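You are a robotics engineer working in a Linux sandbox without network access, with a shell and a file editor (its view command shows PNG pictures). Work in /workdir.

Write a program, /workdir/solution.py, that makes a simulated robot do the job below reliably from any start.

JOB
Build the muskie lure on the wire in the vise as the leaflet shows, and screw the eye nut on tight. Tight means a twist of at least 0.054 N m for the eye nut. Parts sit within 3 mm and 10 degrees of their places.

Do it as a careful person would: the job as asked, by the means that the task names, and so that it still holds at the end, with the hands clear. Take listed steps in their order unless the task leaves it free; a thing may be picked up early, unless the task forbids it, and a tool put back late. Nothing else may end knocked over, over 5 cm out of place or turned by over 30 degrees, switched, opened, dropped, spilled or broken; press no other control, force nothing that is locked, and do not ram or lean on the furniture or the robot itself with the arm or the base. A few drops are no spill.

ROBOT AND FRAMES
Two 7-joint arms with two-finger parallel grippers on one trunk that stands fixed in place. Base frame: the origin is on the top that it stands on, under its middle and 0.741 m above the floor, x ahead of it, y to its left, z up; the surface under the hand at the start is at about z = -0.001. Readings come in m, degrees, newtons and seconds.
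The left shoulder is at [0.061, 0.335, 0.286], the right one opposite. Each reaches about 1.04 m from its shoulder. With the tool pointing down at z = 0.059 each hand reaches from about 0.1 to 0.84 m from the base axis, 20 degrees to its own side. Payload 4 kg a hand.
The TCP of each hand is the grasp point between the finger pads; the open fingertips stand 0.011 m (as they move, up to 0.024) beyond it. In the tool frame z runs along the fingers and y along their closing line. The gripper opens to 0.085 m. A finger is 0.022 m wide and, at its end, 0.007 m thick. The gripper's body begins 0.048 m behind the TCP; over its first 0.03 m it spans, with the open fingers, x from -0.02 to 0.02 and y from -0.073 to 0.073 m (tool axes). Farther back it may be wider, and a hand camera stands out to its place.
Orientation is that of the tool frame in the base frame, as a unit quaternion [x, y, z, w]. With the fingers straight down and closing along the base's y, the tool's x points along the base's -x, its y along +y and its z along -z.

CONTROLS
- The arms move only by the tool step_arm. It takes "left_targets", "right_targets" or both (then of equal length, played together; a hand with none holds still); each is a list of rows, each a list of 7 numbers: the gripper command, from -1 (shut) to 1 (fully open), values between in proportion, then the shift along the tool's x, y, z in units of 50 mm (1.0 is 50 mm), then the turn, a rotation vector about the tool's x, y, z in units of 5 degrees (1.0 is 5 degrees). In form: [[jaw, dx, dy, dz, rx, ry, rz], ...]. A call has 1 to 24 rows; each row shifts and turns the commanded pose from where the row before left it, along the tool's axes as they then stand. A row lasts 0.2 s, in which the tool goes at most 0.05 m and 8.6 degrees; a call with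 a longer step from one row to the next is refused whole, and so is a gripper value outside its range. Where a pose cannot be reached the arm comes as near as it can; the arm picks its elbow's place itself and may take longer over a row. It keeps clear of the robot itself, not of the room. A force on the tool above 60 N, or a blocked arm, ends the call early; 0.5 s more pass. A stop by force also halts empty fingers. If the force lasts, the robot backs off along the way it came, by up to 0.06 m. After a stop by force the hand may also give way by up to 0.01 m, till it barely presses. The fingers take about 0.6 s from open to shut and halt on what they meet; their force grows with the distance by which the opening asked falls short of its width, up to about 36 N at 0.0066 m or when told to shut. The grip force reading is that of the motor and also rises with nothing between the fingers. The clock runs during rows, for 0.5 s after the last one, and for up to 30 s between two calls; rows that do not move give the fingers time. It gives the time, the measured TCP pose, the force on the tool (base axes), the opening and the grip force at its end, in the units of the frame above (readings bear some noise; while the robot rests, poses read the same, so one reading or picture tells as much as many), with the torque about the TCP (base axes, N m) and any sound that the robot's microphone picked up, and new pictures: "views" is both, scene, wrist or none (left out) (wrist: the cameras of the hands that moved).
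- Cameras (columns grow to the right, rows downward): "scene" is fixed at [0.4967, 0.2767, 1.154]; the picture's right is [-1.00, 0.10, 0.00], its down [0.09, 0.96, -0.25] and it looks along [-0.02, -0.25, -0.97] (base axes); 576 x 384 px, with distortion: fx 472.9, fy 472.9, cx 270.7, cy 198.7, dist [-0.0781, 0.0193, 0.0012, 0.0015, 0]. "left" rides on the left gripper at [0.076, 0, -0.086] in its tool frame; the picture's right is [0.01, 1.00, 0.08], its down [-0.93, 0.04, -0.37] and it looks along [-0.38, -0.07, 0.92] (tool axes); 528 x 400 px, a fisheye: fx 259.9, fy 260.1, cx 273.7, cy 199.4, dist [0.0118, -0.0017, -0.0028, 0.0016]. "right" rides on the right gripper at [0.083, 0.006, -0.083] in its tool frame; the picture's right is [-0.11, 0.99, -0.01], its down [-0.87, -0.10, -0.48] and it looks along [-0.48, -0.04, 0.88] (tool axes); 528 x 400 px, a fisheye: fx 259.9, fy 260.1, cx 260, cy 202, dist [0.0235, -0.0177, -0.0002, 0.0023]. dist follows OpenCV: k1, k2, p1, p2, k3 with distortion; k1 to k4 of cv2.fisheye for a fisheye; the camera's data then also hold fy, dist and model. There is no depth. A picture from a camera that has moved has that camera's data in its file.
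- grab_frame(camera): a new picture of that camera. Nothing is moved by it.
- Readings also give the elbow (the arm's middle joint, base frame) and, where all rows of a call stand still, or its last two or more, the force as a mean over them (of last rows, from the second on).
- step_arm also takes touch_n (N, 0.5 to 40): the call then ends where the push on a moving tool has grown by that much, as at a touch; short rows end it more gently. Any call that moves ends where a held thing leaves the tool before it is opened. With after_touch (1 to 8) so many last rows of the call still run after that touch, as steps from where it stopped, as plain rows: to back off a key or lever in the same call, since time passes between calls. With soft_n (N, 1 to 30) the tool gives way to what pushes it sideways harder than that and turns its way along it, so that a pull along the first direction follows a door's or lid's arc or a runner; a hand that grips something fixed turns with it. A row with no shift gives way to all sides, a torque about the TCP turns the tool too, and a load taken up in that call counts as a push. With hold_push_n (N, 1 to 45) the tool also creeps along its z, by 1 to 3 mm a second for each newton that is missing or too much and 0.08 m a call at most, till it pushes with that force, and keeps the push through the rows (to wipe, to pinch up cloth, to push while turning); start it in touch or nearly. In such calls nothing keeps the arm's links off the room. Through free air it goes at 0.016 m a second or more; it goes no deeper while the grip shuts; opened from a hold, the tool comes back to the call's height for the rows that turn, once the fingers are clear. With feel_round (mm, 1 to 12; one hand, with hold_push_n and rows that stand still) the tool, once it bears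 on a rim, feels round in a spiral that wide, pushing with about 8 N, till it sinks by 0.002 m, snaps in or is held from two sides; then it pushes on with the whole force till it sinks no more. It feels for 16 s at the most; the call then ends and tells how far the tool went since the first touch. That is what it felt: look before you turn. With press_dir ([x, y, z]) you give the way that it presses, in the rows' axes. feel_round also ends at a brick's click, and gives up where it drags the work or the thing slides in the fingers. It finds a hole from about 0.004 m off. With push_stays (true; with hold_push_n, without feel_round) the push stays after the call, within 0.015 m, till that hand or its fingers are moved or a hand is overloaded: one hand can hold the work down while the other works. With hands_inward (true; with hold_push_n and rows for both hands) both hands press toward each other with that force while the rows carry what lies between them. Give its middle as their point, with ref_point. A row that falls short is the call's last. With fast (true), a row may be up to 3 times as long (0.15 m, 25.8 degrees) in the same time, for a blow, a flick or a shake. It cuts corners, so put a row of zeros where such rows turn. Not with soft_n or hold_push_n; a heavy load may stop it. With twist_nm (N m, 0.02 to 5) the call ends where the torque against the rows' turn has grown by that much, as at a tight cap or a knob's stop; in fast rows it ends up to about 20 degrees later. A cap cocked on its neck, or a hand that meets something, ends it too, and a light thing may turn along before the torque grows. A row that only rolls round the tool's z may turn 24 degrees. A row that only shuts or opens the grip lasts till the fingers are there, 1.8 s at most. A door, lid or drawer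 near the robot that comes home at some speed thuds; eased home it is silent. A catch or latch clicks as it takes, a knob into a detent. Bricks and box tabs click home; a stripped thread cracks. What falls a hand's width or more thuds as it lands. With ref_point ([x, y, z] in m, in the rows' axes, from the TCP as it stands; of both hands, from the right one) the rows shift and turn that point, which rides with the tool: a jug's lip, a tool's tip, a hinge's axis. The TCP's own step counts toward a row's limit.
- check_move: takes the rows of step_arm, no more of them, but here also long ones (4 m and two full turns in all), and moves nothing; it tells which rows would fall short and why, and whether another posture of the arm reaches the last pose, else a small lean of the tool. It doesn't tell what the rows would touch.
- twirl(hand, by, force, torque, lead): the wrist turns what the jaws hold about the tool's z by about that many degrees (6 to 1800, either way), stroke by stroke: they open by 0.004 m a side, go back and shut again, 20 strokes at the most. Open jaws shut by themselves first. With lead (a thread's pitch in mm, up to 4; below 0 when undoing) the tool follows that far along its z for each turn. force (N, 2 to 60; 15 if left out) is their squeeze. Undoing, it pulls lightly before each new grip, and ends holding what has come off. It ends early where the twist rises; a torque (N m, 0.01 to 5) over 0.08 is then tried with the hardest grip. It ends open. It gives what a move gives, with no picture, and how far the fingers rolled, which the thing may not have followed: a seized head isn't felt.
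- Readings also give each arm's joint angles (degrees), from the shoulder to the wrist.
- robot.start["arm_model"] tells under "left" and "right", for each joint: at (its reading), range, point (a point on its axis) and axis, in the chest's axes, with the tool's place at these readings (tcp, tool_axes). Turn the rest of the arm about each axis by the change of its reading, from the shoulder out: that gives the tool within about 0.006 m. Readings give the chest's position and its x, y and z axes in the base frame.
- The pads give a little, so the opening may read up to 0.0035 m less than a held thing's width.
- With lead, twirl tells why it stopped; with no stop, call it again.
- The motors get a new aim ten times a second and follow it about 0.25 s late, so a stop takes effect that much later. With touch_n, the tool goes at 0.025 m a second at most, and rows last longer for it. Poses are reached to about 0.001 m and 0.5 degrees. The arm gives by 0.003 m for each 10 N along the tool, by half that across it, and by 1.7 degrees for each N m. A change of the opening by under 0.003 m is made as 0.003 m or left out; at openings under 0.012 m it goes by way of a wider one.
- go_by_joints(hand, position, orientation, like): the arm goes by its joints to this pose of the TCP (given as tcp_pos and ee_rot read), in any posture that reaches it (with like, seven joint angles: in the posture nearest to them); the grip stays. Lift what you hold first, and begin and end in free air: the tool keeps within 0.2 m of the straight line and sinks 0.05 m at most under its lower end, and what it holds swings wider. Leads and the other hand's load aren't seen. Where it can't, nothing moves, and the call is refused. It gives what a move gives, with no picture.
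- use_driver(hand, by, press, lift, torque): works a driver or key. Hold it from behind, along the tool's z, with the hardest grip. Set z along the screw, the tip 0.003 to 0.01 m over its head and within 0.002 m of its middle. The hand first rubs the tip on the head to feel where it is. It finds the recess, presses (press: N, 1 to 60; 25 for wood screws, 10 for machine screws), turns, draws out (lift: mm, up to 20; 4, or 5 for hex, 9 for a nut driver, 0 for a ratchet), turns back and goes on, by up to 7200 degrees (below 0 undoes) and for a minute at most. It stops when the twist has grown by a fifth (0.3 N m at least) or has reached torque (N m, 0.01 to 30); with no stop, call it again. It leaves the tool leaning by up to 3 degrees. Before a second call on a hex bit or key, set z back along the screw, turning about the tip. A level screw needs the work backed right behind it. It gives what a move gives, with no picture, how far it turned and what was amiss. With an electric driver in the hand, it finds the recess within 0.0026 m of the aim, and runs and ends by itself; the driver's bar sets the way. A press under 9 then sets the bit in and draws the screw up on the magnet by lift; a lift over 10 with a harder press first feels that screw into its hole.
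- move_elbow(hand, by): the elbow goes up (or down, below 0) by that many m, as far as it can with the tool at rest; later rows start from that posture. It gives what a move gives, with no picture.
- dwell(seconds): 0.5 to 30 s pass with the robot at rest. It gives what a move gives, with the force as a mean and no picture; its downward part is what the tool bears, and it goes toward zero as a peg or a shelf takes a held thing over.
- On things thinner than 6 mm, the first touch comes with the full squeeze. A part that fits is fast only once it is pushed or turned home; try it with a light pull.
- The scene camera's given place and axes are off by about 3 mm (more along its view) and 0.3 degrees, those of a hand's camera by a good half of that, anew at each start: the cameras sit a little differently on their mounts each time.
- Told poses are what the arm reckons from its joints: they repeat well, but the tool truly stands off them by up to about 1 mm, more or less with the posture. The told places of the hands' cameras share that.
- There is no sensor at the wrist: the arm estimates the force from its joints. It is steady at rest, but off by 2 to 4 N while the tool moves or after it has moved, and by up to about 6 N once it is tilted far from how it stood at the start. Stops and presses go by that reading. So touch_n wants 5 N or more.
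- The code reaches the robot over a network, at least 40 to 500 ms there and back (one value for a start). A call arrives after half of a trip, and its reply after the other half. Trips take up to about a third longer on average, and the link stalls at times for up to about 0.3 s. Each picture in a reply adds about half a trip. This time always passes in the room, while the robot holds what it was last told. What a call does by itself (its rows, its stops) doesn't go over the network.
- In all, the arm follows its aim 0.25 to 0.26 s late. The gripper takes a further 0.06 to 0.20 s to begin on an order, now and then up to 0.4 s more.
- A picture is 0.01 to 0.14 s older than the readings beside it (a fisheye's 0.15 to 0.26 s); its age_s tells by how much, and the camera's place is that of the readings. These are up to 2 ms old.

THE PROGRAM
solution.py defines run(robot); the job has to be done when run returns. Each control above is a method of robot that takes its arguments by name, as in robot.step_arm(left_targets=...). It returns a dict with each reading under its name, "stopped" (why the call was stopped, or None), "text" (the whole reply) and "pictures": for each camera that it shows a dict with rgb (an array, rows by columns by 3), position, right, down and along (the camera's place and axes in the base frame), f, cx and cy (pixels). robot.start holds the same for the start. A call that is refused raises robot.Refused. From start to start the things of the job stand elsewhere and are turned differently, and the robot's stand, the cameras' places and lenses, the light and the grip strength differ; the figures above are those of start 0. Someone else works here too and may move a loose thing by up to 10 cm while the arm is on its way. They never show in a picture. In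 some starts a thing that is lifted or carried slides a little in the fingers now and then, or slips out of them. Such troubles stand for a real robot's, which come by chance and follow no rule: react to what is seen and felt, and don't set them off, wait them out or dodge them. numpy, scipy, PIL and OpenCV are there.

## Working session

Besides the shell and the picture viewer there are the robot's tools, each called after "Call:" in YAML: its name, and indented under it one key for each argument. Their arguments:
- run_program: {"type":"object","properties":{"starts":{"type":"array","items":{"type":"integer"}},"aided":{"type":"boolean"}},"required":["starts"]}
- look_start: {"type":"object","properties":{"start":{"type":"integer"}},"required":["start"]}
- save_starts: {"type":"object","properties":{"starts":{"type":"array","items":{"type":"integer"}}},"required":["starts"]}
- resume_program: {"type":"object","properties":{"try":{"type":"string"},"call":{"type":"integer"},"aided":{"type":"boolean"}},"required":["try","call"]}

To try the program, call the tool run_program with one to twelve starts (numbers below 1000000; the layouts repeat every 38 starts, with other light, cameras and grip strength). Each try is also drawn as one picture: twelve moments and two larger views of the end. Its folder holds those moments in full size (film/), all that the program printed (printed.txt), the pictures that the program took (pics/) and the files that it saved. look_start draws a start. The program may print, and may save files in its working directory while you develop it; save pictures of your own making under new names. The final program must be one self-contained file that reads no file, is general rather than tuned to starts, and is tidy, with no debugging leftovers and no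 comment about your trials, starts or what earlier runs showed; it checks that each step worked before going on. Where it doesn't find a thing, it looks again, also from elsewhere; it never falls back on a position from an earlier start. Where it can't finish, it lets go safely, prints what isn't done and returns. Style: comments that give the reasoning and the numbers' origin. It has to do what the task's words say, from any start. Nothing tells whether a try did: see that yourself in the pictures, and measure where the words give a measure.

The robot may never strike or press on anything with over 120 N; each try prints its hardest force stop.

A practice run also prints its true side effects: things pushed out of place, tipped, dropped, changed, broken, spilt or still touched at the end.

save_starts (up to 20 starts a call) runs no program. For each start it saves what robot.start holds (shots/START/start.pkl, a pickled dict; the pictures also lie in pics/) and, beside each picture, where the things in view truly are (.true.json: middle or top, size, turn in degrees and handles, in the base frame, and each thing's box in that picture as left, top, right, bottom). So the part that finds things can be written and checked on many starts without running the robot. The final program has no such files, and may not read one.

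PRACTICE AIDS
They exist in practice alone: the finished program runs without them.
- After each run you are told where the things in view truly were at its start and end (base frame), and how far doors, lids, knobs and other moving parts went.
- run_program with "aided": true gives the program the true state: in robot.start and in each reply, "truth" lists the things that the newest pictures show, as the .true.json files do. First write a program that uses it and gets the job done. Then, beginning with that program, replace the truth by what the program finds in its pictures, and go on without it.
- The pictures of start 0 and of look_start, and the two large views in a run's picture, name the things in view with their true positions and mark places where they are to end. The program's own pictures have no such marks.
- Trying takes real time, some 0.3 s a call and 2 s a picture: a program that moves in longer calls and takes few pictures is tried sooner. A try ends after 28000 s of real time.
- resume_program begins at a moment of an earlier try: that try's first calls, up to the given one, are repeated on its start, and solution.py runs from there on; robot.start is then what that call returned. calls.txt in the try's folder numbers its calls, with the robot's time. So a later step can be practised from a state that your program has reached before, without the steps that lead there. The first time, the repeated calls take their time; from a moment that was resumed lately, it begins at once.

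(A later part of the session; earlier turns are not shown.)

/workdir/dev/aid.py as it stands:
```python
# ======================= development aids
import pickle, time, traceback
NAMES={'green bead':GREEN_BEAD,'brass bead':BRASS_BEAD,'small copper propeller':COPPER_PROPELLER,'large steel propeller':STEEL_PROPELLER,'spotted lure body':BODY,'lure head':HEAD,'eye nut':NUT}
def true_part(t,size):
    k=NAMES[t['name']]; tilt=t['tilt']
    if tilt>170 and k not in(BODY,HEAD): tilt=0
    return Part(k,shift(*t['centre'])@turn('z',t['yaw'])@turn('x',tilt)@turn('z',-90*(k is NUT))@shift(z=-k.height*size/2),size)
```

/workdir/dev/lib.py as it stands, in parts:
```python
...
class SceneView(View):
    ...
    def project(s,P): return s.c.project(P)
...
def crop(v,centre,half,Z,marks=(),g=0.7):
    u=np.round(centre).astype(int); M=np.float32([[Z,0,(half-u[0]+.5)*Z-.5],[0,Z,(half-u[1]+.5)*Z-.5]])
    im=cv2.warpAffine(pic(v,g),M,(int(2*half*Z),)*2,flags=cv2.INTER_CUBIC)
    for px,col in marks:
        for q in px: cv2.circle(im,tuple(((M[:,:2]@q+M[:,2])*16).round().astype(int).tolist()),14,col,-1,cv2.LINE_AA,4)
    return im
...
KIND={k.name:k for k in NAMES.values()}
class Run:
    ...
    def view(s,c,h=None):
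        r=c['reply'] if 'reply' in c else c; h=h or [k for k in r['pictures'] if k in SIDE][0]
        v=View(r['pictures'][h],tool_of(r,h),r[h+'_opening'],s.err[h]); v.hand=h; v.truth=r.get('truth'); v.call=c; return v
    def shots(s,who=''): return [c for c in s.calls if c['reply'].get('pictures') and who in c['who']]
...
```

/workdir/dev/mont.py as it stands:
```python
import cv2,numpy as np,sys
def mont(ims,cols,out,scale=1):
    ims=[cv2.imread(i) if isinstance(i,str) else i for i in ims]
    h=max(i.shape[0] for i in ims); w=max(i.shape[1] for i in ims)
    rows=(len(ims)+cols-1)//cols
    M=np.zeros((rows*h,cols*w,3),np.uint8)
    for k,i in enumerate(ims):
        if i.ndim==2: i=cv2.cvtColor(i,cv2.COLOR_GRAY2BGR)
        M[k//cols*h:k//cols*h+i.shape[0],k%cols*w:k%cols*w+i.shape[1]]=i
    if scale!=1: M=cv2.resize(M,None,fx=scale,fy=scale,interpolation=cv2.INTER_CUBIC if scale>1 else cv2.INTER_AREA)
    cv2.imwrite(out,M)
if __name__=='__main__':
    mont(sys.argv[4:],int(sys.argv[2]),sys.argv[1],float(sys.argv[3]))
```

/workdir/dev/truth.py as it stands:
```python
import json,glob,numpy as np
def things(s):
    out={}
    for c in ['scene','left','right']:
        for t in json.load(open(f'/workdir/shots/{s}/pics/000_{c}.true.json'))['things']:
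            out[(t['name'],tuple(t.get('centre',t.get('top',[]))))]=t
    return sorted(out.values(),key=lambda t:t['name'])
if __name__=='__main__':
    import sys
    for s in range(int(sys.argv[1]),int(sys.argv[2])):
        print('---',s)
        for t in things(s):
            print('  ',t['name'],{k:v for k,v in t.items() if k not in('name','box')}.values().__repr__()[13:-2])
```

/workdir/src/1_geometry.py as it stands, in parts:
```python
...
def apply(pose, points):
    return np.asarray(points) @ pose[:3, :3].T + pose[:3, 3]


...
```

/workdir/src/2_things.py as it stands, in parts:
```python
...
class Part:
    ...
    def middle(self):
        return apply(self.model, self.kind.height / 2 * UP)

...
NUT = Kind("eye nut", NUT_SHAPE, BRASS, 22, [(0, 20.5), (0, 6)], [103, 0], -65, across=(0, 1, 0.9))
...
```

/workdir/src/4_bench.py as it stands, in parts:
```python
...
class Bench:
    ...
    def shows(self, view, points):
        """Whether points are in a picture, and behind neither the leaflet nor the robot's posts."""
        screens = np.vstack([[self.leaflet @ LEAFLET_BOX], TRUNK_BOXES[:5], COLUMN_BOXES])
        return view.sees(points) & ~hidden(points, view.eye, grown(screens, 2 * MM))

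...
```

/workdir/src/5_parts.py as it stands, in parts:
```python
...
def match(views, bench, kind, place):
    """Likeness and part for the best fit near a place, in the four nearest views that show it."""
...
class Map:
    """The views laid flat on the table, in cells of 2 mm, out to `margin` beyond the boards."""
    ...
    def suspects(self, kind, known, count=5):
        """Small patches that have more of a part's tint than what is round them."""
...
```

Call:
run_program:
  starts: [128,129,130,131,132,133,134,135,136,137,100,139]
  aided: true

```text
start 128: the program ran to its end; ended at 3043 s after 1364 calls; force stops 0; side effects: none; picture: runs/031_start128/film.png
truly, at the start (base frame, m): green bead middle [0.692, 0.161, 0.005], turned 82.0 degrees; small copper propeller middle [0.15, -0.167, 0.004], turned -157.0 degrees; brass bead middle [0.279, -0.018, 0.004], turned -35.0 degrees; spotted lure body middle [0.396, -0.081, 0.032], turned -106.0 degrees; brass bead middle [0.354, 0.091, 0.004], turned -34.0 degrees; lure head middle [0.151, 0.03, 0.026], turned 73.0 degrees; large steel propeller middle [0.58, -0.061, 0.004], turned 14.0 degrees; eye nut middle [0.479, -0.083, 0.003], turned -137.0 degrees
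truly, at the end (base frame, m): small copper propeller middle [0.389, -0.015, 0.058], turned -170.0 degrees; spotted lure body middle [0.389, -0.014, 0.107], turned -122.0 degrees; lure head middle [0.389, -0.013, 0.166], turned 59.0 degrees; large steel propeller middle [0.388, -0.014, 0.186], turned 11.0 degrees; eye nut middle [0.389, -0.014, 0.209], turned -142.0 degrees; end porch window middle [0.544, 0.707, 0.932], turned to 0.0 degrees (shut 0.0, open 80.0)
truly, parts that move: end porch window turns from 0 (shut) to 80 (open) degrees: 0 at the start, 0 to 0 on the way, 0 at the end
survey 86 size 0.953 table -0.0002 vise [ 0.3883 -0.0124] 12.4 []
134 green r 53  c4
At 199 s: the copper propeller is not where it was seen.
274 coppe l 44  c6
332 brass l 44  c3
   sunk 3.3
407 spott r -44  c3
   sunk -0.5
   sunk 1.2
474 brass r 25  c3
  replan red head
  replan red head
At 563 s: no arm can take the red head.
643 red h r -12  c3
697 steel l 25  c2
   sunk 2.4
754 eye n l 0  c0
   laid, lean 103
828 eye n r 44  c4
  843 pick {'stopped': 'stopped in row 6 (right hand): the held thing left the tool; the commanded pose is now the measur
At 843 s: the right arm was stopped: stopped in row 6 (right hand): the held thing left the tool; the commanded pose is now the measured one.
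At 1152 s: the eye nut is not to be seen.
1224 eye n r 12  c4
   sunk 0.8
   sunk 0.5
  1276 find_tip {'stopped': 'stopped in row 1 (right hand): the held thing left the tool; the commanded pose is now the measur
At 1276 s: the right arm was stopped: stopped in row 1 (right hand): the held thing left the tool; the commanded pose is now the measured one.
At 1639 s: the eye nut is not to be seen.
At 2012 s: the eye nut is not to be seen.
At 2368 s: the eye nut is not to be seen.
2480 eye n r 25  c2
   laid, lean 103
2542 eye n r 44  c5
   sunk 2.7
  2947 stroke {'stopped': 'the grip shut on nothing'}
2995 rolled 2461 ['S', 1, 'S', 0, 'S']
The lure is built and its eye nut is tight.

start 129: the program ran to its end; ended at 1101 s after 615 calls; force stops 0; side effects: none; picture: runs/031_start129/film.png
truly, at the start (base frame, m): green bead middle [0.568, 0.044, 0.007], turned 84.0 degrees; small copper propeller middle [1.019, 0.22, 0.006], turned 119.0 degrees; brass bead middle [0.655, 0.337, 0.005], turned -29.0 degrees; spotted lure body middle [0.55, 0.276, 0.034], turned -164.0 degrees; brass bead middle [0.636, 0.075, 0.005], turned 154.0 degrees; lure head middle [0.591, 0.139, 0.014], turned 17.0 degrees; large steel propeller middle [0.708, 0.086, 0.006], turned 19.0 degrees; eye nut middle [0.768, 0.35, 0.005], turned 74.0 degrees; lure leaflet middle [0.363, -0.175, 0.129], turned -174.0 degrees; peg board middle [0.433, 0.079, 0.02], turned -124.0 degrees
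truly, at the end (base frame, m): green bead middle [0.641, 0.199, 0.048], turned 79.0 degrees; small copper propeller middle [0.64, 0.198, 0.06], turned 14.0 degrees; brass bead middle [0.639, 0.199, 0.072], turned -60.0 degrees; spotted lure body middle [0.64, 0.198, 0.111], turned -168.0 degrees; brass bead middle [0.639, 0.199, 0.151], turned 153.0 degrees; lure head middle [0.641, 0.199, 0.171], turned 18.0 degrees; large steel propeller middle [0.64, 0.2, 0.192], turned 19.0 degrees; eye nut middle [0.64, 0.199, 0.215], turned 167.0 degrees; end porch window middle [0.515, -0.528, 0.934], turned to 0.0 degrees (shut 0.0, open 80.0)
truly, parts that move: end porch window turns from 0 (shut) to 80 (open) degrees: 0 at the start, 0 to 0 on the way, 0 at the end
survey 71 size 0.984 table -0.0007 vise [0.6402 0.1985] 14.7 []
122 green r 44  c6
  replan copper propeller
188 coppe l 53 (0, 3.5, 11) c25
   laid, lean 0
262 coppe l 44  c5
327 brass l 53  c4
390 spott r -44  c3
445 brass l 25  c3
489 red h l 35  c2
530 steel l 25  c2
573 eye n l 12  c1
   laid, lean 103
644 eye n l 44  c4
   sunk 1.9
  1021 stroke {'stopped': 'the grip shut on nothing'}
1056 rolled 2392 ['S', 0, 'S', 0, 'S']
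The lure is built and its eye nut is tight.

start 130: the program ran to its end; ended at 962 s after 531 calls; force stops 0; side effects: none; picture: runs/031_start130/film.png
truly, at the start (base frame, m): green bead middle [0.756, 0.127, 0.005], turned -85.0 degrees; small copper propeller middle [0.399, -0.106, 0.004], turned -2.0 degrees; brass bead middle [0.41, 0.12, 0.003], turned 167.0 degrees; spotted lure body middle [0.414, 0.041, 0.031], turned -30.0 degrees; lure head middle [0.489, -0.001, 0.012], turned -175.0 degrees; large steel propeller middle [0.445, -0.167, 0.004], turned 153.0 degrees; eye nut middle [0.249, -0.024, 0.016], turned 2.0 degrees; peg board middle [0.279, -0.041, 0.008], turned -41.0 degrees
truly, at the end (base frame, m): small copper propeller middle [0.446, -0.054, 0.055], turned 3.0 degrees; brass bead middle [0.446, -0.054, 0.141], turned 155.0 degrees; spotted lure body middle [0.446, -0.054, 0.104], turned -42.0 degrees; lure head middle [0.446, -0.055, 0.16], turned -175.0 degrees; large steel propeller middle [0.446, -0.054, 0.18], turned 180.0 degrees; eye nut middle [0.446, -0.054, 0.202], turned 162.0 degrees
survey 89 size 0.928 table -0.0024 vise [ 0.4453 -0.0544] 1.8 []
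138 green l 44  c4
184 coppe l 35  c8
233 brass l 44  c4
294 spott r 0  c3
338 brass r 25  c2
391 red h l 35  c2
440 steel l 12  c2
487 eye n l 35  c8
   sunk 2.2
  858 stroke {'stopped': 'the grip shut on nothing'}
894 rolled 2325 ['S', 2, 'S', 2, 'S']
The lure is built and its eye nut is tight.

start 131: the program ran to its end; ended at 1514 s after 720 calls; force stops 0; side effects: none; picture: runs/031_start131/film.png
truly, at the start (base frame, m): green bead middle [0.025, -0.186, 0.004], turned 115.0 degrees; small copper propeller middle [0.119, 0.195, 0.003], turned -127.0 degrees; brass bead middle [0.187, 0.005, 0.002], turned 74.0 degrees; spotted lure body middle [0.082, -0.154, 0.047], turned -87.0 degrees; brass bead middle [0.217, -0.028, 0.002], turned 1.0 degrees; lure head middle [0.447, 0.218, 0.012], turned -24.0 degrees; large steel propeller middle [0.085, 0.073, 0.003], turned 114.0 degrees; eye nut middle [0.165, 0.139, 0.002], turned -55.0 degrees; lure leaflet middle [0.345, -0.34, 0.139], turned -145.0 degrees; peg board middle [0.344, 0.25, 0.008], turned -126.0 degrees
truly, at the end (base frame, m): small copper propeller middle [0.203, 0.092, 0.06], turned 55.0 degrees; spotted lure body middle [0.203, 0.094, 0.114], turned -79.0 degrees; lure head middle [0.202, 0.093, 0.177], turned -25.0 degrees; large steel propeller middle [0.204, 0.093, 0.199], turned 53.0 degrees; eye nut middle [0.203, 0.093, 0.223], turned -50.0 degrees
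truly, parts that move: end porch window turns from 0 (shut) to 80 (open) degrees: 0 at the start, 0 to 0 on the way, 0 at the end
survey 117 size 1.029 table -0.0040 vise [0.203  0.0934] 53.7 []
179 eye n r 0 (0, 3.5, 11) c8
   laid, lean 103
252 green l 0 (0, 3.5, 11) c4
   laid, lean 0
315 green l 60  c4
396 coppe r 0  c0
   laid, lean 0
479 coppe l 53  c4
567 brass r 60  c4
646 spott l -44  c4
722 brass r 44  c3
787 red h r 0  c3
  replan steel propeller
864 steel r -12 (0, -2.5, 2.5) c11
   laid, lean 0
938 steel l 25  c2
1002 eye n r 12  c5
   sunk 1.5
1482 rolled 2444 [180, 71, 'S', 2, 'S']
The lure is built and its eye nut is tight.

start 132: the program ran to its end; ended at 1330 s after 692 calls; force stops 0; side effects: none; picture: runs/031_start132/film.png
truly, at the start (base frame, m): green bead middle [0.299, 0.069, -0.001], turned -79.0 degrees; small copper propeller middle [0.35, 0.081, -0.002], turned 150.0 degrees; brass bead middle [0.345, -0.12, -0.003], turned 28.0 degrees; spotted lure body middle [0.328, 0.134, 0.026], turned 175.0 degrees; brass bead middle [0.378, 0.017, 0.007], turned -52.0 degrees; lure head middle [0.2, 0.099, 0.007], turned -46.0 degrees; large steel propeller middle [0.518, -0.058, -0.002], turned 91.0 degrees; eye nut middle [0.21, -0.125, 0.011], turned 36.0 degrees
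truly, at the end (base frame, m): green bead middle [0.353, -0.003, 0.04], turned -97.0 degrees; small copper propeller middle [0.353, -0.004, 0.052], turned -170.0 degrees; spotted lure body middle [0.353, -0.004, 0.103], turned 141.0 degrees; brass bead middle [0.353, -0.003, 0.064], turned 30.0 degrees; lure head middle [0.353, -0.003, 0.163], turned -67.0 degrees; large steel propeller middle [0.352, -0.004, 0.184], turned -170.0 degrees; eye nut middle [0.353, -0.003, 0.207], turned 35.0 degrees
truly, parts that move: end porch window turns from 0 (shut) to 80 (open) degrees: 0 at the start, 0 to 0 on the way, 0 at the end
survey 100 size 0.978 table -0.0076 vise [ 0.3527 -0.0031] 9.2 []
155 brass l 53  c6
   laid, lean 0
219 green l 60  c5
292 coppe r -12  c2
   laid, lean 0
361 coppe l 53  c4
   askew 11 -35
444 brass l 44  c3
508 spott r -44  c3
568 brass l 25  c2
629 red h r 25  c2
674 steel r 25  c3
   askew -6 0
   askew -6 0
765 eye n l 0  c1
   laid, lean 103
850 eye n l 60  c3
   sunk 2.3
1276 rolled 2424 [180, 31, 'S', 1, 'S']
The lure is built and its eye nut is tight.

start 133: the program ran to its end; ended at 1424 s after 698 calls; force stops 0; side effects: none; picture: runs/031_start133/film.png
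truly, at the start (base frame, m): green bead middle [0.22, -0.372, 0.0], turned -13.0 degrees; small copper propeller middle [0.247, -0.022, -0.001], turned -20.0 degrees; brass bead middle [-0.001, 0.198, -0.002], turned 177.0 degrees; spotted lure body middle [0.248, 0.065, 0.029], turned -100.0 degrees; brass bead middle [0.176, -0.25, -0.002], turned 118.0 degrees; lure head middle [0.266, -0.124, 0.023], turned -141.0 degrees; large steel propeller middle [0.112, 0.18, 0.013], turned 110.0 degrees; eye nut middle [0.107, -0.074, 0.0], turned -178.0 degrees; lure leaflet middle [0.581, -0.154, 0.126], turned -70.0 degrees; peg board middle [0.301, -0.176, 0.004], turned -70.0 degrees
truly, at the end (base frame, m): green bead middle [0.144, -0.045, 0.043], turned -33.0 degrees; small copper propeller middle [0.144, -0.046, 0.057], turned -81.0 degrees; brass bead middle [0.144, -0.045, 0.069], turned -166.0 degrees; spotted lure body middle [0.143, -0.046, 0.111], turned -71.0 degrees; brass bead middle [0.143, -0.046, 0.153], turned 135.0 degrees; lure head middle [0.143, -0.046, 0.175], turned 138.0 degrees; large steel propeller middle [0.143, -0.045, 0.197], turned 101.0 degrees; eye nut middle [0.143, -0.045, 0.221], turned 19.0 degrees
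survey 125 size 1.041 table -0.0080 vise [ 0.1434 -0.0447] 99.0 []
  replan eye nut
At 202 s: the left arm finds no free way.
344 eye n l -12 (1, -2.5, 2.5) c19
   laid, lean 102
396 green l -44  c5
450 coppe l -25  c2
   laid, lean 0
518 coppe r 35  c9
592 brass r 44  c6
647 spott r 0  c3
   sunk 2.9
722 brass l 25  c3
772 red h l 0  c2
841 steel r 0  c4
906 eye n l 12  c9
   sunk 2.0
  1284 stroke {'stopped': 'the grip shut on nothing'}
1342 rolled 2240 ['S', 80, 'S', 1, 'S']
The lure is built and its eye nut is tight.

start 134: the program ran to its end; ended at 1313 s after 581 calls; force stops 0; side effects: none; picture: runs/031_start134/film.png
truly, at the start (base frame, m): green bead middle [0.3, 0.179, -0.001], turned 121.0 degrees; small copper propeller middle [0.349, 0.066, -0.002], turned -54.0 degrees; brass bead middle [0.411, 0.143, -0.002], turned 99.0 degrees; spotted lure body middle [0.481, 0.433, 0.028], turned -113.0 degrees; brass bead middle [0.282, 0.229, -0.002], turned 15.0 degrees; lure head middle [0.206, -0.16, 0.022], turned 175.0 degrees; large steel propeller middle [0.251, 0.328, -0.002], turned 48.0 degrees; eye nut middle [0.181, 0.107, -0.003], turned -121.0 degrees; lure leaflet middle [0.251, 0.582, 0.13], turned 51.0 degrees; peg board middle [0.237, -0.143, 0.003], turned 67.0 degrees
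truly, at the end (base frame, m): green bead middle [0.285, 0.131, 0.043], turned 122.0 degrees; small copper propeller middle [0.284, 0.13, 0.056], turned 46.0 degrees; brass bead middle [0.284, 0.13, 0.152], turned 126.0 degrees; spotted lure body middle [0.284, 0.13, 0.11], turned -158.0 degrees; brass bead middle [0.285, 0.131, 0.068], turned -1.0 degrees; lure head middle [0.284, 0.131, 0.173], turned 161.0 degrees; large steel propeller middle [0.285, 0.132, 0.195], turned 45.0 degrees; eye nut middle [0.285, 0.131, 0.22], turned 19.0 degrees
truly, parts that move: end porch window turns from 0 (shut) to 80 (open) degrees: 0 at the start, 0 to 0 on the way, 0 at the end
survey 111 size 1.035 table -0.0082 vise [0.2846 0.131 ] 46.1 []
173 green l 53 (1, 2.5, 2.5) c10
   laid, lean 0
242 green l 60  c4
318 coppe l -44  c7
400 brass r 44  c5
   sunk 3.1
489 spott l -44  c4
561 brass r 25  c2
632 red h l 25  c3
707 steel r 12  c3
769 eye n r 25  c4
   sunk 2.4
1198 rolled 1996 [180, 2, 'S', 2, 'S']
The lure is built and its eye nut is tight.

start 135: the program ran to its end; ended at 1783 s after 799 calls; force stops 0; side effects: none; picture: runs/031_start135/film.png
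truly, at the start (base frame, m): green bead middle [0.331, -0.052, 0.011], turned 165.0 degrees; small copper propeller middle [0.013, 0.195, -0.004], turned -145.0 degrees; brass bead middle [0.431, 0.356, -0.004], turned 135.0 degrees; spotted lure body middle [0.291, -0.127, 0.039], turned -95.0 degrees; brass bead middle [0.271, 0.1, 0.006], turned 168.0 degrees; lure head middle [0.132, 0.125, 0.005], turned -42.0 degrees; large steel propeller middle [0.361, -0.161, 0.01], turned -117.0 degrees; eye nut middle [0.301, 0.233, -0.004], turned 32.0 degrees; lure leaflet middle [0.55, -0.021, 0.122], turned -79.0 degrees; peg board middle [0.334, -0.073, 0.011], turned -102.0 degrees
truly, at the end (base frame, m): small copper propeller middle [0.243, 0.13, 0.052], turned 92.0 degrees; spotted lure body middle [0.243, 0.13, 0.103], turned -112.0 degrees; lure head middle [0.242, 0.129, 0.163], turned 126.0 degrees; large steel propeller middle [0.244, 0.13, 0.184], turned -89.0 degrees; eye nut middle [0.243, 0.13, 0.207], turned 7.0 degrees
survey 110 size 0.985 table -0.0105 vise [0.2435 0.13  ] 92.1 []
At 156 s: the green bead is not where it was seen.
270 green r -44  c6
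333 coppe r 0  c0
   laid, lean 0
408 coppe l -44  c7
491 brass r 53  c5
570 spott l -44  c3
636 brass r 25  c3
691 red h r 12  c2
  709 hover {'stopped': 'stopped (right hand): the held thing left the tool; the commanded pose is now the measured one', 
At 709 s: the right arm was stopped: stopped (right hand): the held thing left the tool; the commanded pose is now the measured one.
824 red h r 0 (0, 11, 3) c2
  865 set_down {'stopped': 'stopped in row 1 (right hand): the held thing left the tool; the commanded pose is now the measur
At 865 s: the right arm was stopped: stopped in row 1 (right hand): the held thing left the tool; the commanded pose is now the measured one.
973 red h l 0 (0, 11, 3) c3
   laid, lean 104
1056 red h r -44  c6
1135 steel l 12  c3
1210 eye n r 25  c5
   sunk 2.8
  1675 stroke {'stopped': 'the grip shut on nothing'}
1727 rolled 2438 ['S', 2, 'S', 1, 'S']
The lure is built and its eye nut is tight.

start 136: the program ran to its end; ended at 1466 s after 760 calls; force stops 0; side effects: none; picture: runs/031_start136/film.png
truly, at the start (base frame, m): green bead middle [0.523, 0.263, 0.013], turned 168.0 degrees; small copper propeller middle [0.066, 0.124, -0.003], turned -131.0 degrees; brass bead middle [0.242, -0.195, -0.003], turned 10.0 degrees; spotted lure body middle [0.45, 0.222, 0.043], turned 37.0 degrees; brass bead middle [0.296, 0.063, -0.003], turned 8.0 degrees; lure head middle [0.337, 0.106, 0.007], turned 166.0 degrees; large steel propeller middle [0.61, 0.092, -0.003], turned -52.0 degrees; eye nut middle [0.412, -0.004, -0.003], turned -12.0 degrees; peg board middle [0.171, -0.083, 0.003], turned 46.0 degrees; lure leaflet middle [0.436, 0.444, 0.134], turned 31.0 degrees; peg board middle [0.534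, 0.218, 0.013], turned 52.0 degrees
truly, at the end (base frame, m): green bead middle [0.375, 0.035, 0.043], turned -174.0 degrees; small copper propeller middle [0.376, 0.035, 0.057], turned -143.0 degrees; brass bead middle [0.376, 0.035, 0.069], turned 43.0 degrees; spotted lure body middle [0.375, 0.034, 0.112], turned 8.0 degrees; brass bead middle [0.376, 0.035, 0.155], turned -19.0 degrees; lure head middle [0.376, 0.034, 0.177], turned 159.0 degrees; large steel propeller middle [0.376, 0.035, 0.2], turned 36.0 degrees; eye nut middle [0.376, 0.035, 0.225], turned 164.0 degrees
truly, parts that move: end porch window turns from 0 (shut) to 80 (open) degrees: 0 at the start, 0 to 0 on the way, 0 at the end
survey 94 size 1.063 table -0.0096 vise [0.375  0.0355] 36.9 []
144 eye n l 0 (0, 3.5, 11) c6
  158 pick {'stopped': 'stopped in row 6 (left hand): the held thing left the tool; the commanded pose is now the measure
At 158 s: the left arm was stopped: stopped in row 6 (left hand): the held thing left the tool; the commanded pose is now the measured one.
At 233 s: the green bead is not where it was seen.
320 green r 53  c5
377 coppe r 0  c0
   laid, lean 0
446 coppe l 44  c4
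   askew -8 53
550 brass l 44  c4
603 spott l 0  c3
663 brass r 35  c3
706 red h r 35  c2
762 steel l 12  c3
  778 hover {'stopped': 'stopped (left hand): the held thing left the tool; the commanded pose is now the measured one', '
At 778 s: the left arm was stopped: stopped (left hand): the held thing left the tool; the commanded pose is now the measured one.
841 steel l 25  c2
903 eye n r 60  c4
  916 pick {'stopped': 'stopped in row 4 (right hand): the held thing left the tool; the commanded pose is now the measur
At 916 s: the right arm was stopped: stopped in row 4 (right hand): the held thing left the tool; the commanded pose is now the measured one.
997 eye n r 35  c4
   sunk 1.7
1426 rolled 2436 [180, 11, 'S', 2, 'S']
The lure is built and its eye nut is tight.

start 137: the program ran to its end; ended at 1156 s after 608 calls; force stops 0; side effects: none; picture: runs/031_start137/film.png
truly, at the start (base frame, m): green bead middle [0.472, -0.012, 0.002], turned -179.0 degrees; small copper propeller middle [0.746, 0.379, 0.001], turned 86.0 degrees; brass bead middle [0.536, 0.247, 0.0], turned 68.0 degrees; spotted lure body middle [0.544, 0.008, 0.028], turned -75.0 degrees; brass bead middle [0.457, 0.231, 0.0], turned -101.0 degrees; lure head middle [0.75, 0.039, 0.009], turned -169.0 degrees; large steel propeller middle [0.608, 0.006, 0.001], turned -41.0 degrees; eye nut middle [0.569, 0.167, 0.004], turned 51.0 degrees; lure leaflet middle [0.414, -0.203, 0.121], turned -173.0 degrees; peg board middle [0.411, 0.078, 0.015], turned -142.0 degrees
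truly, at the end (base frame, m): small copper propeller middle [0.611, 0.16, 0.054], turned 11.0 degrees; spotted lure body middle [0.611, 0.16, 0.103], turned -49.0 degrees; lure head middle [0.61, 0.16, 0.161], turned -159.0 degrees; large steel propeller middle [0.611, 0.16, 0.181], turned 10.0 degrees; eye nut middle [0.611, 0.159, 0.204], turned 36.0 degrees
survey 86 size 0.950 table -0.0043 vise [0.6116 0.1587] 10.1 []
128 eye n r -12 (1, -2.5, 2.5) c13
   laid, lean 103
At 189 s: the green bead is not where it was seen.
286 green r 35  c10
   sunk 1.6
365 coppe l -44  c7
434 brass r 44  c3
501 spott l 0  c3
   sunk 5.1
571 brass r 25  c2
619 red h r 25  c1
670 steel r 25  c2
732 eye n l 12  c6
   sunk -0.5
   sunk 2.2
  1068 stroke {'stopped': 'the grip shut on nothing'}
1105 rolled 1789 ['S', 0, 'S', 0, 'S']
The lure is built and its eye nut is tight.

start 100: the program ran to its end; ended at 1302 s after 728 calls; force stops 0; side effects: none; picture: runs/031_start100/film.png
truly, at the start (base frame, m): green bead middle [0.228, -0.056, -0.001], turned -53.0 degrees; small copper propeller middle [0.212, -0.234, -0.002], turned -123.0 degrees; brass bead middle [0.153, -0.297, -0.003], turned -16.0 degrees; spotted lure body middle [0.239, 0.063, 0.04], turned -140.0 degrees; brass bead middle [0.073, 0.166, -0.003], turned -134.0 degrees; lure head middle [0.409, -0.211, 0.006], turned -160.0 degrees; large steel propeller middle [0.336, -0.052, -0.002], turned 10.0 degrees; eye nut middle [0.318, -0.16, -0.003], turned -148.0 degrees
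truly, at the end (base frame, m): green bead middle [0.217, -0.137, 0.04], turned -36.0 degrees; small copper propeller middle [0.216, -0.138, 0.052], turned -44.0 degrees; brass bead middle [0.216, -0.137, 0.063], turned -17.0 degrees; spotted lure body middle [0.217, -0.137, 0.103], turned -124.0 degrees; brass bead middle [0.217, -0.138, 0.142], turned -138.0 degrees; lure head middle [0.216, -0.137, 0.162], turned -145.0 degrees; large steel propeller middle [0.217, -0.137, 0.183], turned -45.0 degrees; eye nut middle [0.217, -0.137, 0.206], turned 25.0 degrees
survey 90 size 0.968 table -0.0087 vise [ 0.2171 -0.1366] 135.7 []
147 green l 60  c4
203 coppe l 0  c1
   laid, lean 0
277 coppe r 53  c5
341 brass l 44  c4
401 spott r -44  c4
452 brass r 25  c3
  replan red head
525 red h l 0 (0, 11, 3) c2
   laid, lean 0
  replan red head
585 red h l 0 (0, 11, 3) c2
   laid, lean 0
  replan red head
654 red h l 0 (0, 11, 3) c2
   laid, lean 0
698 red h l 12  c2
740 steel l 12  c3
786 eye n l -12  c1
   laid, lean 103
856 eye n l 60  c4
   sunk 2.3
1243 rolled 2174 [180, 21, 'S', 2, 'S']
The lure is built and its eye nut is tight.

start 139: the program ran to its end; ended at 1306 s after 604 calls; force stops 0; side effects: none; picture: runs/031_start139/film.png
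truly, at the start (base frame, m): green bead middle [0.17, -0.383, 0.003], turned 2.0 degrees; small copper propeller middle [0.15, 0.027, 0.001], turned 115.0 degrees; brass bead middle [0.169, -0.042, 0.001], turned -79.0 degrees; spotted lure body middle [0.379, -0.17, 0.032], turned 156.0 degrees; brass bead middle [0.335, -0.218, 0.001], turned 152.0 degrees; lure head middle [0.313, -0.082, 0.01], turned -103.0 degrees; large steel propeller middle [0.406, -0.088, 0.001], turned 122.0 degrees; eye nut middle [0.385, 0.123, 0.016], turned -7.0 degrees; lure leaflet middle [0.45, -0.445, 0.127], turned -95.0 degrees
truly, at the end (base frame, m): green bead middle [0.243, -0.066, 0.047], turned 23.0 degrees; small copper propeller middle [0.242, -0.066, 0.061], turned 80.0 degrees; brass bead middle [0.243, -0.066, 0.073], turned -64.0 degrees; spotted lure body middle [0.243, -0.066, 0.116], turned 128.0 degrees; brass bead middle [0.242, -0.066, 0.159], turned 135.0 degrees; lure head middle [0.242, -0.066, 0.181], turned 66.0 degrees; large steel propeller middle [0.242, -0.066, 0.204], turned 80.0 degrees; eye nut middle [0.242, -0.066, 0.229], turned 116.0 degrees
truly, parts that move: end porch window turns from 0 (shut) to 80 (open) degrees: 0 at the start, 0 to 0 on the way, 0 at the end
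survey 111 size 1.063 table -0.0058 vise [ 0.2422 -0.0657] 80.3 []
158 green r -44  c7
225 coppe r 0  c2
   laid, lean 0
At 295 s: the copper propeller is not where it was seen.
402 coppe r -44  c9
464 brass r -44  c6
   sunk 1.8
555 spott l 0  c3
614 brass l 25  c3
681 red h r -35  c7
769 steel l 0  c3
834 eye n l 25  c6
   sunk 3.0
  1193 stroke {'stopped': 'the grip shut on nothing'}
1245 rolled 1994 ['S', 2, 'S', 1, 'S']
The lure is built and its eye nut is tight.
```

```bash
cd /workdir/dev && cat lib.py s1.py
```

```text
import os; os.environ["OMP_NUM_THREADS"]=os.environ["OPENBLAS_NUM_THREADS"]="1"
import glob,pickle,json,sys,time,os
for f in sorted(glob.glob('/workdir/src/[0-9]_*.py')): exec(compile(open(f).read(),f,'exec'))
from mont import mont
from truth import things
import cam as _cam
def tool_of(rep,h): return frame(rep[h+'_tcp_pos'],Rotation.from_quat(rep[h+'_ee_rot']).as_matrix())
def start(s): return pickle.load(open(f'/workdir/shots/{s}/start.pkl','rb'))
def views_of(rep,err=None):
    return [View(rep['pictures'][h],tool_of(rep,h),rep[h+'_opening'],np.eye(4) if err is None else err[h]) for h in SIDE if h in rep.get('pictures',{})]
class SceneView(View):
    def __init__(s,p):
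        View.__init__(s,p,np.eye(4),0.08,np.eye(4)); s.c=_cam.Cam(p); s.clear=np.ones(s.rgb.shape[:2],np.float32)
    def project(s,P): return s.c.project(P)
def pic(v,g=0.7):
    im=v.rgb/max(np.percentile(v.rgb,97),1)*0.9
    return (255*np.clip(im,0,1)**g).astype(np.uint8)[...,::-1].copy()
def crop(v,centre,half,Z,marks=(),g=0.7):
    u=np.round(centre).astype(int); M=np.float32([[Z,0,(half-u[0]+.5)*Z-.5],[0,Z,(half-u[1]+.5)*Z-.5]])
    im=cv2.warpAffine(pic(v,g),M,(int(2*half*Z),)*2,flags=cv2.INTER_CUBIC)
    for px,col in marks:
        for q in px: cv2.circle(im,tuple(((M[:,:2]@q+M[:,2])*16).round().astype(int).tolist()),14,col,-1,cv2.LINE_AA,4)
    return im
def label(im,t): cv2.putText(im,str(t),(3,13),0,0.45,(0,0,0),3); cv2.putText(im,str(t),(3,13),0,0.45,(255,255,255),1); return im
np.set_printoptions(suppress=True,linewidth=160,precision=4)
def oldviews(run,err=None):
    out=[]; last=None
    for t,r in pickle.load(open(glob.glob(f'/workdir/runs/{run}*/log.pkl')[0],'rb')):
        if 'left_tcp_pos' in r: last=r
        for h in SIDE:
            if h in r.get('pictures',{}):
                v=View(r['pictures'][h],tool_of(last,h),last[h+'_opening'],np.eye(4) if err is None else err[h]); v.hand=h; v.truth=r.get('truth'); out.append(v)
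    return out
def yaw_of(T): return np.degrees(np.arctan2(T[1,0],T[0,0]))
def draw_bench(v,b):
    im=pic(v)
    for S,T in [(VISE_SHAPE,scaled(b.vise,b.size))]+[(BOARD_SHAPE,scaled(x,b.size)) for x in b.boards]+[(LEAFLET_SHAPE,b.leaflet)]:
        for q in v.outline(S,T)[1]: cv2.circle(im,tuple(q.round().astype(int).tolist()),1,(0,0,255),-1)
    for q in v.project(apply(b.wall,[(0,y,0) for y in np.linspace(-.7,.7,100)])):
        if abs(q).max()<1e4: cv2.circle(im,tuple(q.round().astype(int).tolist()),2,(0,255,0),-1)
    return im
exec(open('/workdir/dev/aid.py').read())
KIND={k.name:k for k in NAMES.values()}
class Run:
    def __init__(s,name):
        s.dir=glob.glob(f'/workdir/runs/{name}')[0]; s.calls=[]; s.notes=[]
        with open(s.dir+'/log.pkl','rb') as f:
            while True:
                try: t,x=pickle.load(f)
                except EOFError: break
                if t=='call': x['n']=len(s.calls)+1; s.calls.append(x)
                elif t=='start': s.start=x
                elif t=='bench': s.info=x; s.bench=Bench.__new__(Bench); s.bench.__dict__=x['bench']; s.err=x['err']
                else: s.notes.append((len(s.calls),t,x))
    def view(s,c,h=None):
        r=c['reply'] if 'reply' in c else c; h=h or [k for k in r['pictures'] if k in SIDE][0]
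        v=View(r['pictures'][h],tool_of(r,h),r[h+'_opening'],s.err[h]); v.hand=h; v.truth=r.get('truth'); v.call=c; return v
    def shots(s,who=''): return [c for c in s.calls if c['reply'].get('pictures') and who in c['who']]
    def survey(s): return [s.view(s.start,h) for h in SIDE]+[s.view(c) for c in s.shots('survey') if 'measure_wire' not in c['who']]
    def show(s,t0,t1):
        for c in s.calls:
            r=c['reply']
            if t0<=r['time']<=t1:
                h=c['args'].get('hand') or [k for k in SIDE if k+'_targets' in c['args']][0]
                print(c['n'],r['time'],c['who'].split('/')[-1],c['control'][:4],np.array(r[h+'_tcp_pos']),r[h+'_opening'],r[h+'_grip_force'],r[h+'_contact_force'],(r['stopped'] or '')[:60],'PIC' if r.get('pictures') else '')
SURVEYS=sorted([os.path.basename(d) for d in glob.glob('/workdir/runs/02[1-4]_start*')],key=lambda n:int(n.split('start')[1])%38)
def true_table_size(T):
    T=[t for t in T if t['name'] in NAMES and t['tilt']<3]; z0=min(t['foot_top_z'][0] for t in T)
    H={'green bead':14,'brass bead':11,'small copper propeller':12,'large steel propeller':12,'spotted lure body':70,'lure head':30}; A=[];b=[]
    for t in T:
        f=t['foot_top_z'][0]-z0; f=0 if f<.005 else 10 if f<.012 else 14; h=H[t['name']]
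        A+=[(1,f),(1,f+h),(1,f+h/2),(0,h)]; b+=[*t['foot_top_z'],t['centre'][2],t['size'][2]]
    z,s=np.linalg.lstsq(np.array(A,float),np.array(b),rcond=None)[0]; return z,s*1000
def pmap(f,xs):
    from multiprocessing import Pool
    cv2.setNumThreads(1)
    with Pool(2) as p: return p.map(f,xs,1)
def cal(n,with_views=True):
    d=pickle.load(open('/workdir/dev/cal/%d.pkl'%n,'rb')); b=Bench.__new__(Bench); b.__dict__=d['bench']; V=[]
    for h,p,T,o in d['views'] if with_views else []: v=View(p,T,o,d['err'][h]); v.hand=h; V.append(v)
    return b,V,[true_part(t,d['s']) for t in d['truth'] if t['name'] in NAMES],d
def Run2(n):
    R=Run(n); b,_,_,d=cal(int(n.split('start')[1]),False); R.err=d['err']; R.bench=b; R.size=d['s']; return R
exec(open("/workdir/dev/lib.py").read())
R=Run(sys.argv[1]); t0,t1=map(float,sys.argv[2:4])
for c in R.calls:
    r=c['reply']
    if t0<=r['time']<=t1:
        h=c['args'].get('hand') or [k for k in SIDE if k+'_targets' in c['args']][0]
        T=tool_of(r,h)
        tr=[(round(t['yaw'],1),round(t['tilt'],1),np.round(t['centre'],4).tolist()) for t in r.get('truth',[]) if sys.argv[4] in t['name']] if r.get('pictures') else ''
        print(c['n'],r['time'],c['who'].split('/')[-1],c['control'][:4],np.array(r[h+'_tcp_pos']),'y%.0f'%bearing(T[:3,1]),'t%.0f'%(180-lean_of(T)),r[h+'_opening'],r[h+'_grip_force'],r[h+'_contact_force'],(r['stopped'] or '')[:40],tr)
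```

View /workdir/runs/031_start128/film.png

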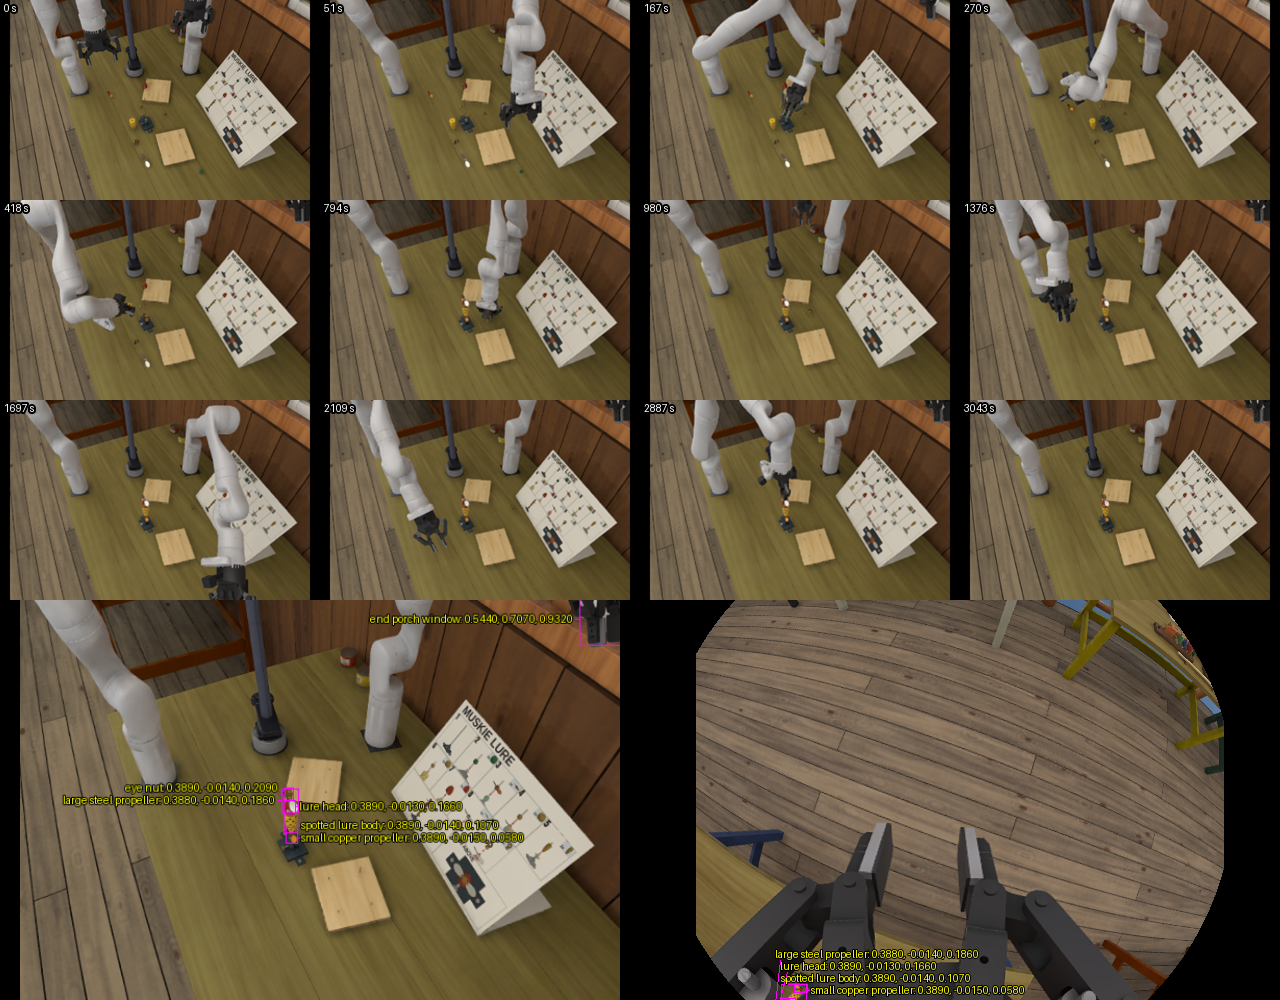

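```bash
cd /workdir/dev && cat > t1.py <<'EOF'
exec(open("/workdir/dev/lib.py").read())
R=Run('031_start128')
for t0,t1 in((843,1152),(1152,1224),(1276,1639),(2368,2480)):
    C=[c for c in R.shots('look_down_on') if t0<c['reply']['time']<t1]
    V=[R.view(c) for c in C]
    tr=[t for v in V for t in v.truth if 'nut' in t['name']]
    print(t0,len(V),len(tr),tr[0]['centre'],tr[0]['tilt'],tr[0]['yaw'])
    p=true_part(tr[0],R.bench.size); b=R.bench; b.vise=C[0]['vise']
    stack=[Part(KIND[n],T,b.size) for n,T in C[0]['stack']]
    for n,m in((8,.1),(15,.3),(21,.55)):
        if n>len(V)+2: break
        M=Map(V[:n],b,m); S=M.suspects(NUT,stack,40); d=norm((S-p.middle)[:,:2],axis=1)
        print('  rank',np.nonzero(d<.015)[0],'match',round(match(V[:n],b,NUT,p.middle)[0],2),[round(match(V[:n],b,NUT,s)[0],2) for s in S[:5]],apply(inv(b.middle),S[:5])[:,:2].round(2).tolist())
    near=sorted((v for v in V if b.shows(v,p.middle[None])[0]),key=lambda v:norm(v.eye-p.middle))[:4]
    cv2.imwrite('/tmp/n%d.png'%t0,np.hstack([crop(v,v.project(p.middle),40,3) for v in near]))
cv2.imwrite('/tmp/a.png',np.vstack([cv2.imread('/tmp/n%d.png'%t) for t in(843,1276)]))
EOF
python t1.py; python s1.py 031_start128 1245 1282 nut
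```

```text
843 17 17 [0.343, 0.124, 0.003] 103 102.0
  rank [1] match 0.39 [np.float64(0.0), np.float64(0.39), np.float64(0.19), np.float64(0.07), np.float64(0.16)] [[0.3, -0.22], [0.15, 0.01], [0.12, 0.3], [0.09, 0.48], [0.01, -0.07]]
  rank [11] match 0.5 [np.float64(0.42), np.float64(0.0), np.float64(0.0), np.float64(0.0), np.float64(0.0)] [[0.5, 0.49], [-0.46, -0.01], [-0.5, 0.48], [-0.5, 0.25], [-0.5, 0.36]]
1152 8 8 [0.343, 0.124, 0.003] 103 102.0
  rank [2] match 0.45 [np.float64(0.0), np.float64(0.0), np.float64(0.46), np.float64(0.19), np.float64(0.21)] [[0.3, -0.18], [0.3, -0.23], [0.14, 0.01], [0.27, -0.12], [0.01, -0.07]]
1276 18 18 [0.348, 0.246, 0.003] 103 -110.0
  rank [2] match 0.34 [np.float64(0.0), np.float64(0.0), np.float64(0.34), np.float64(0.17), np.float64(0.2)] [[0.3, -0.23], [0.3, -0.17], [0.26, -0.02], [0.01, -0.07], [0.11, 0.3]]
  rank [8] match 0.42 [np.float64(0.42), np.float64(0.0), np.float64(0.14), np.float64(0.0), np.float64(0.27)] [[0.5, 0.5], [-0.5, 0.41], [-0.5, -0.37], [-0.5, -0.13], [0.5, -0.48]]
2368 9 9 [0.348, 0.246, 0.003] 103 -110.0
  rank [1] match 0.5 [np.float64(0.0), np.float64(0.48), np.float64(0.18), np.float64(0.22), np.float64(0.17)] [[0.3, -0.24], [0.26, -0.01], [0.12, 0.3], [0.11, 0.48], [0.01, -0.07]]
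676 1245.8 hover go_b [ 0.3932 -0.0332  0.2409] y-168 t91 0.0208 44.2 [0.7, -2.6, -4.9]  
677 1246.5 hover step [ 0.4127 -0.0288  0.241 ] y-167 t91 0.0208 43.4 [-0.9, -2.0, -6.7]  
678 1247.5 hover step [ 0.4127 -0.029   0.241 ] y-168 t91 0.0208 43.9 [-0.9, -2.2, -6.6]  [(13.0, 4, [0.407, -0.009, 0.241])]
679 1248.5 hover step [ 0.3738 -0.0368  0.2404] y-168 t91 0.0208 44.0 [0.4, -2.1, -6.3]  
680 1249.5 hover step [ 0.3735 -0.0368  0.2413] y-167 t91 0.0208 43.9 [0.3, -2.0, -6.9]  [(13.0, 4, [0.368, -0.016, 0.241])]
681 1250.2 hover step [ 0.3939 -0.0335  0.2408] y-168 t91 0.0208 43.6 [-0.9, -2.0, -6.0]  
682 1251.2 hover step [ 0.3937 -0.0335  0.2404] y-168 t91 0.0208 44.0 [-0.8, -2.1, -6.0]  [(13.0, 4, [0.388, -0.013, 0.24])]
683 1252.5 find_tip step [ 0.3932 -0.0343  0.2211] y-168 t93 0.0208 44.0 [0.4, -2.3, -3.2]  
684 1253.2 find_tip step [ 0.3948 -0.0334  0.2166] y-168 t92 0.0208 44.1 [1.7, -2.7, -5.3]  
685 1254.0 find_tip step [ 0.3936 -0.0331  0.2154] y-168 t92 0.0208 44.0 [1.9, -2.8, -4.9]  
686 1254.7 find_tip step [ 0.3934 -0.0343  0.2144] y-168 t92 0.0208 43.4 [1.8, -1.9, -4.9]  
687 1255.5 find_tip step [ 0.3938 -0.0341  0.2136] y-168 t92 0.0211 43.8 [3.4, -1.9, -3.2]  
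688 1256.2 find_tip step [ 0.3938 -0.0341  0.2136] y-167 t93 0.0211 43.7 [3.0, -2.2, -1.2]  
689 1257.0 find_tip step [ 0.3938 -0.0341  0.2134] y-168 t93 0.0211 43.2 [4.9, -2.5, 0.2]  
690 1257.8 find_tip step [ 0.3938 -0.034   0.2134] y-168 t93 0.0211 43.9 [4.9, -2.1, -3.3]  
691 1258.7 find_tip step [ 0.3938 -0.034   0.2134] y-168 t93 0.0211 44.0 [4.9, -2.0, -3.3]  [(12.0, 0, [0.389, -0.014, 0.212])]
692 1260.4 find_tip step [ 0.3949 -0.0346  0.2255] y-168 t93 0.0211 43.8 [-0.5, -1.1, -6.0]  
693 1261.9 find_tip step [ 0.3929 -0.0338  0.2216] y-168 t94 0.0211 44.1 [0.5, -2.4, -4.7]  
694 1262.6 find_tip step [ 0.3935 -0.0351  0.2167] y-168 t94 0.0211 44.5 [0.7, -2.2, -4.6]  
695 1263.4 find_tip step [ 0.3937 -0.0354  0.2157] y-168 t94 0.0211 43.6 [0.9, -1.9, -4.5]  
696 1264.1 find_tip step [ 0.3936 -0.0351  0.2145] y-168 t94 0.0211 44.4 [0.6, -1.7, -4.2]  
697 1264.9 find_tip step [ 0.394  -0.0347  0.2136] y-168 t94 0.0211 43.7 [1.9, 0.5, -4.0]  
698 1265.7 find_tip step [ 0.3941 -0.0347  0.2136] y-168 t94 0.0211 43.6 [0.8, -1.6, -1.3]  
699 1266.4 find_tip step [ 0.3943 -0.0346  0.2136] y-167 t94 0.0211 43.9 [1.5, -2.9, 2.7]  
700 1267.2 find_tip step [ 0.3942 -0.0346  0.2137] y-167 t93 0.0211 43.9 [3.4, -2.5, -3.5]  
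701 1268.2 find_tip step [ 0.3941 -0.0347  0.2137] y-168 t93 0.0211 43.8 [3.6, -2.3, -3.3]  [(12.0, 0, [0.389, -0.014, 0.212])]
702 1269.8 find_tip step [ 0.3938 -0.0346  0.2248] y-167 t94 0.0211 43.7 [-0.6, -1.6, -4.1]  
703 1271.3 find_tip step [ 0.3942 -0.0378  0.2212] y-167 t94 0.0211 43.5 [-0.3, -3.4, -4.8]  
704 1272.1 find_tip step [ 0.3948 -0.0378  0.2175] y-168 t94 0.0211 44.5 [0.7, -4.3, -5.4]  
705 1272.8 find_tip step [ 0.3946 -0.0379  0.2164] y-168 t94 0.0211 44.1 [0.5, -3.8, -5.0]  
706 1273.6 find_tip step [ 0.3946 -0.038   0.2153] y-168 t94 0.0211 43.4 [0.7, -3.2, -5.4]  
707 1274.4 find_tip step [ 0.3946 -0.0377  0.2149] y-168 t94 0.0211 43.4 [0.5, -2.8, -3.3]  
708 1275.1 find_tip step [ 0.3944 -0.0376  0.2146] y-168 t95 0.0211 43.5 [1.4, -1.3, -0.4]  
709 1276.0 find_tip step [ 0.3951 -0.0387  0.2108] y-168 t94 0.0 34.1 [0.2, -3.6, -4.4] stopped in row 1 (right hand): the held  
710 1276.9 free_hands step [ 0.3951 -0.0387  0.2107] y-168 t94 0.0 34.4 [0.1, -3.7, -4.3]  
711 1278.1 free_hands step [ 0.3951 -0.0387  0.2106] y-168 t94 0.0288 0.1 [0.2, -3.7, -4.4]  
712 1279.3 free_hands step [ 0.3949 -0.0388  0.2664] y-168 t94 0.0288 0.1 [0.1, -0.8, -7.7]  
```

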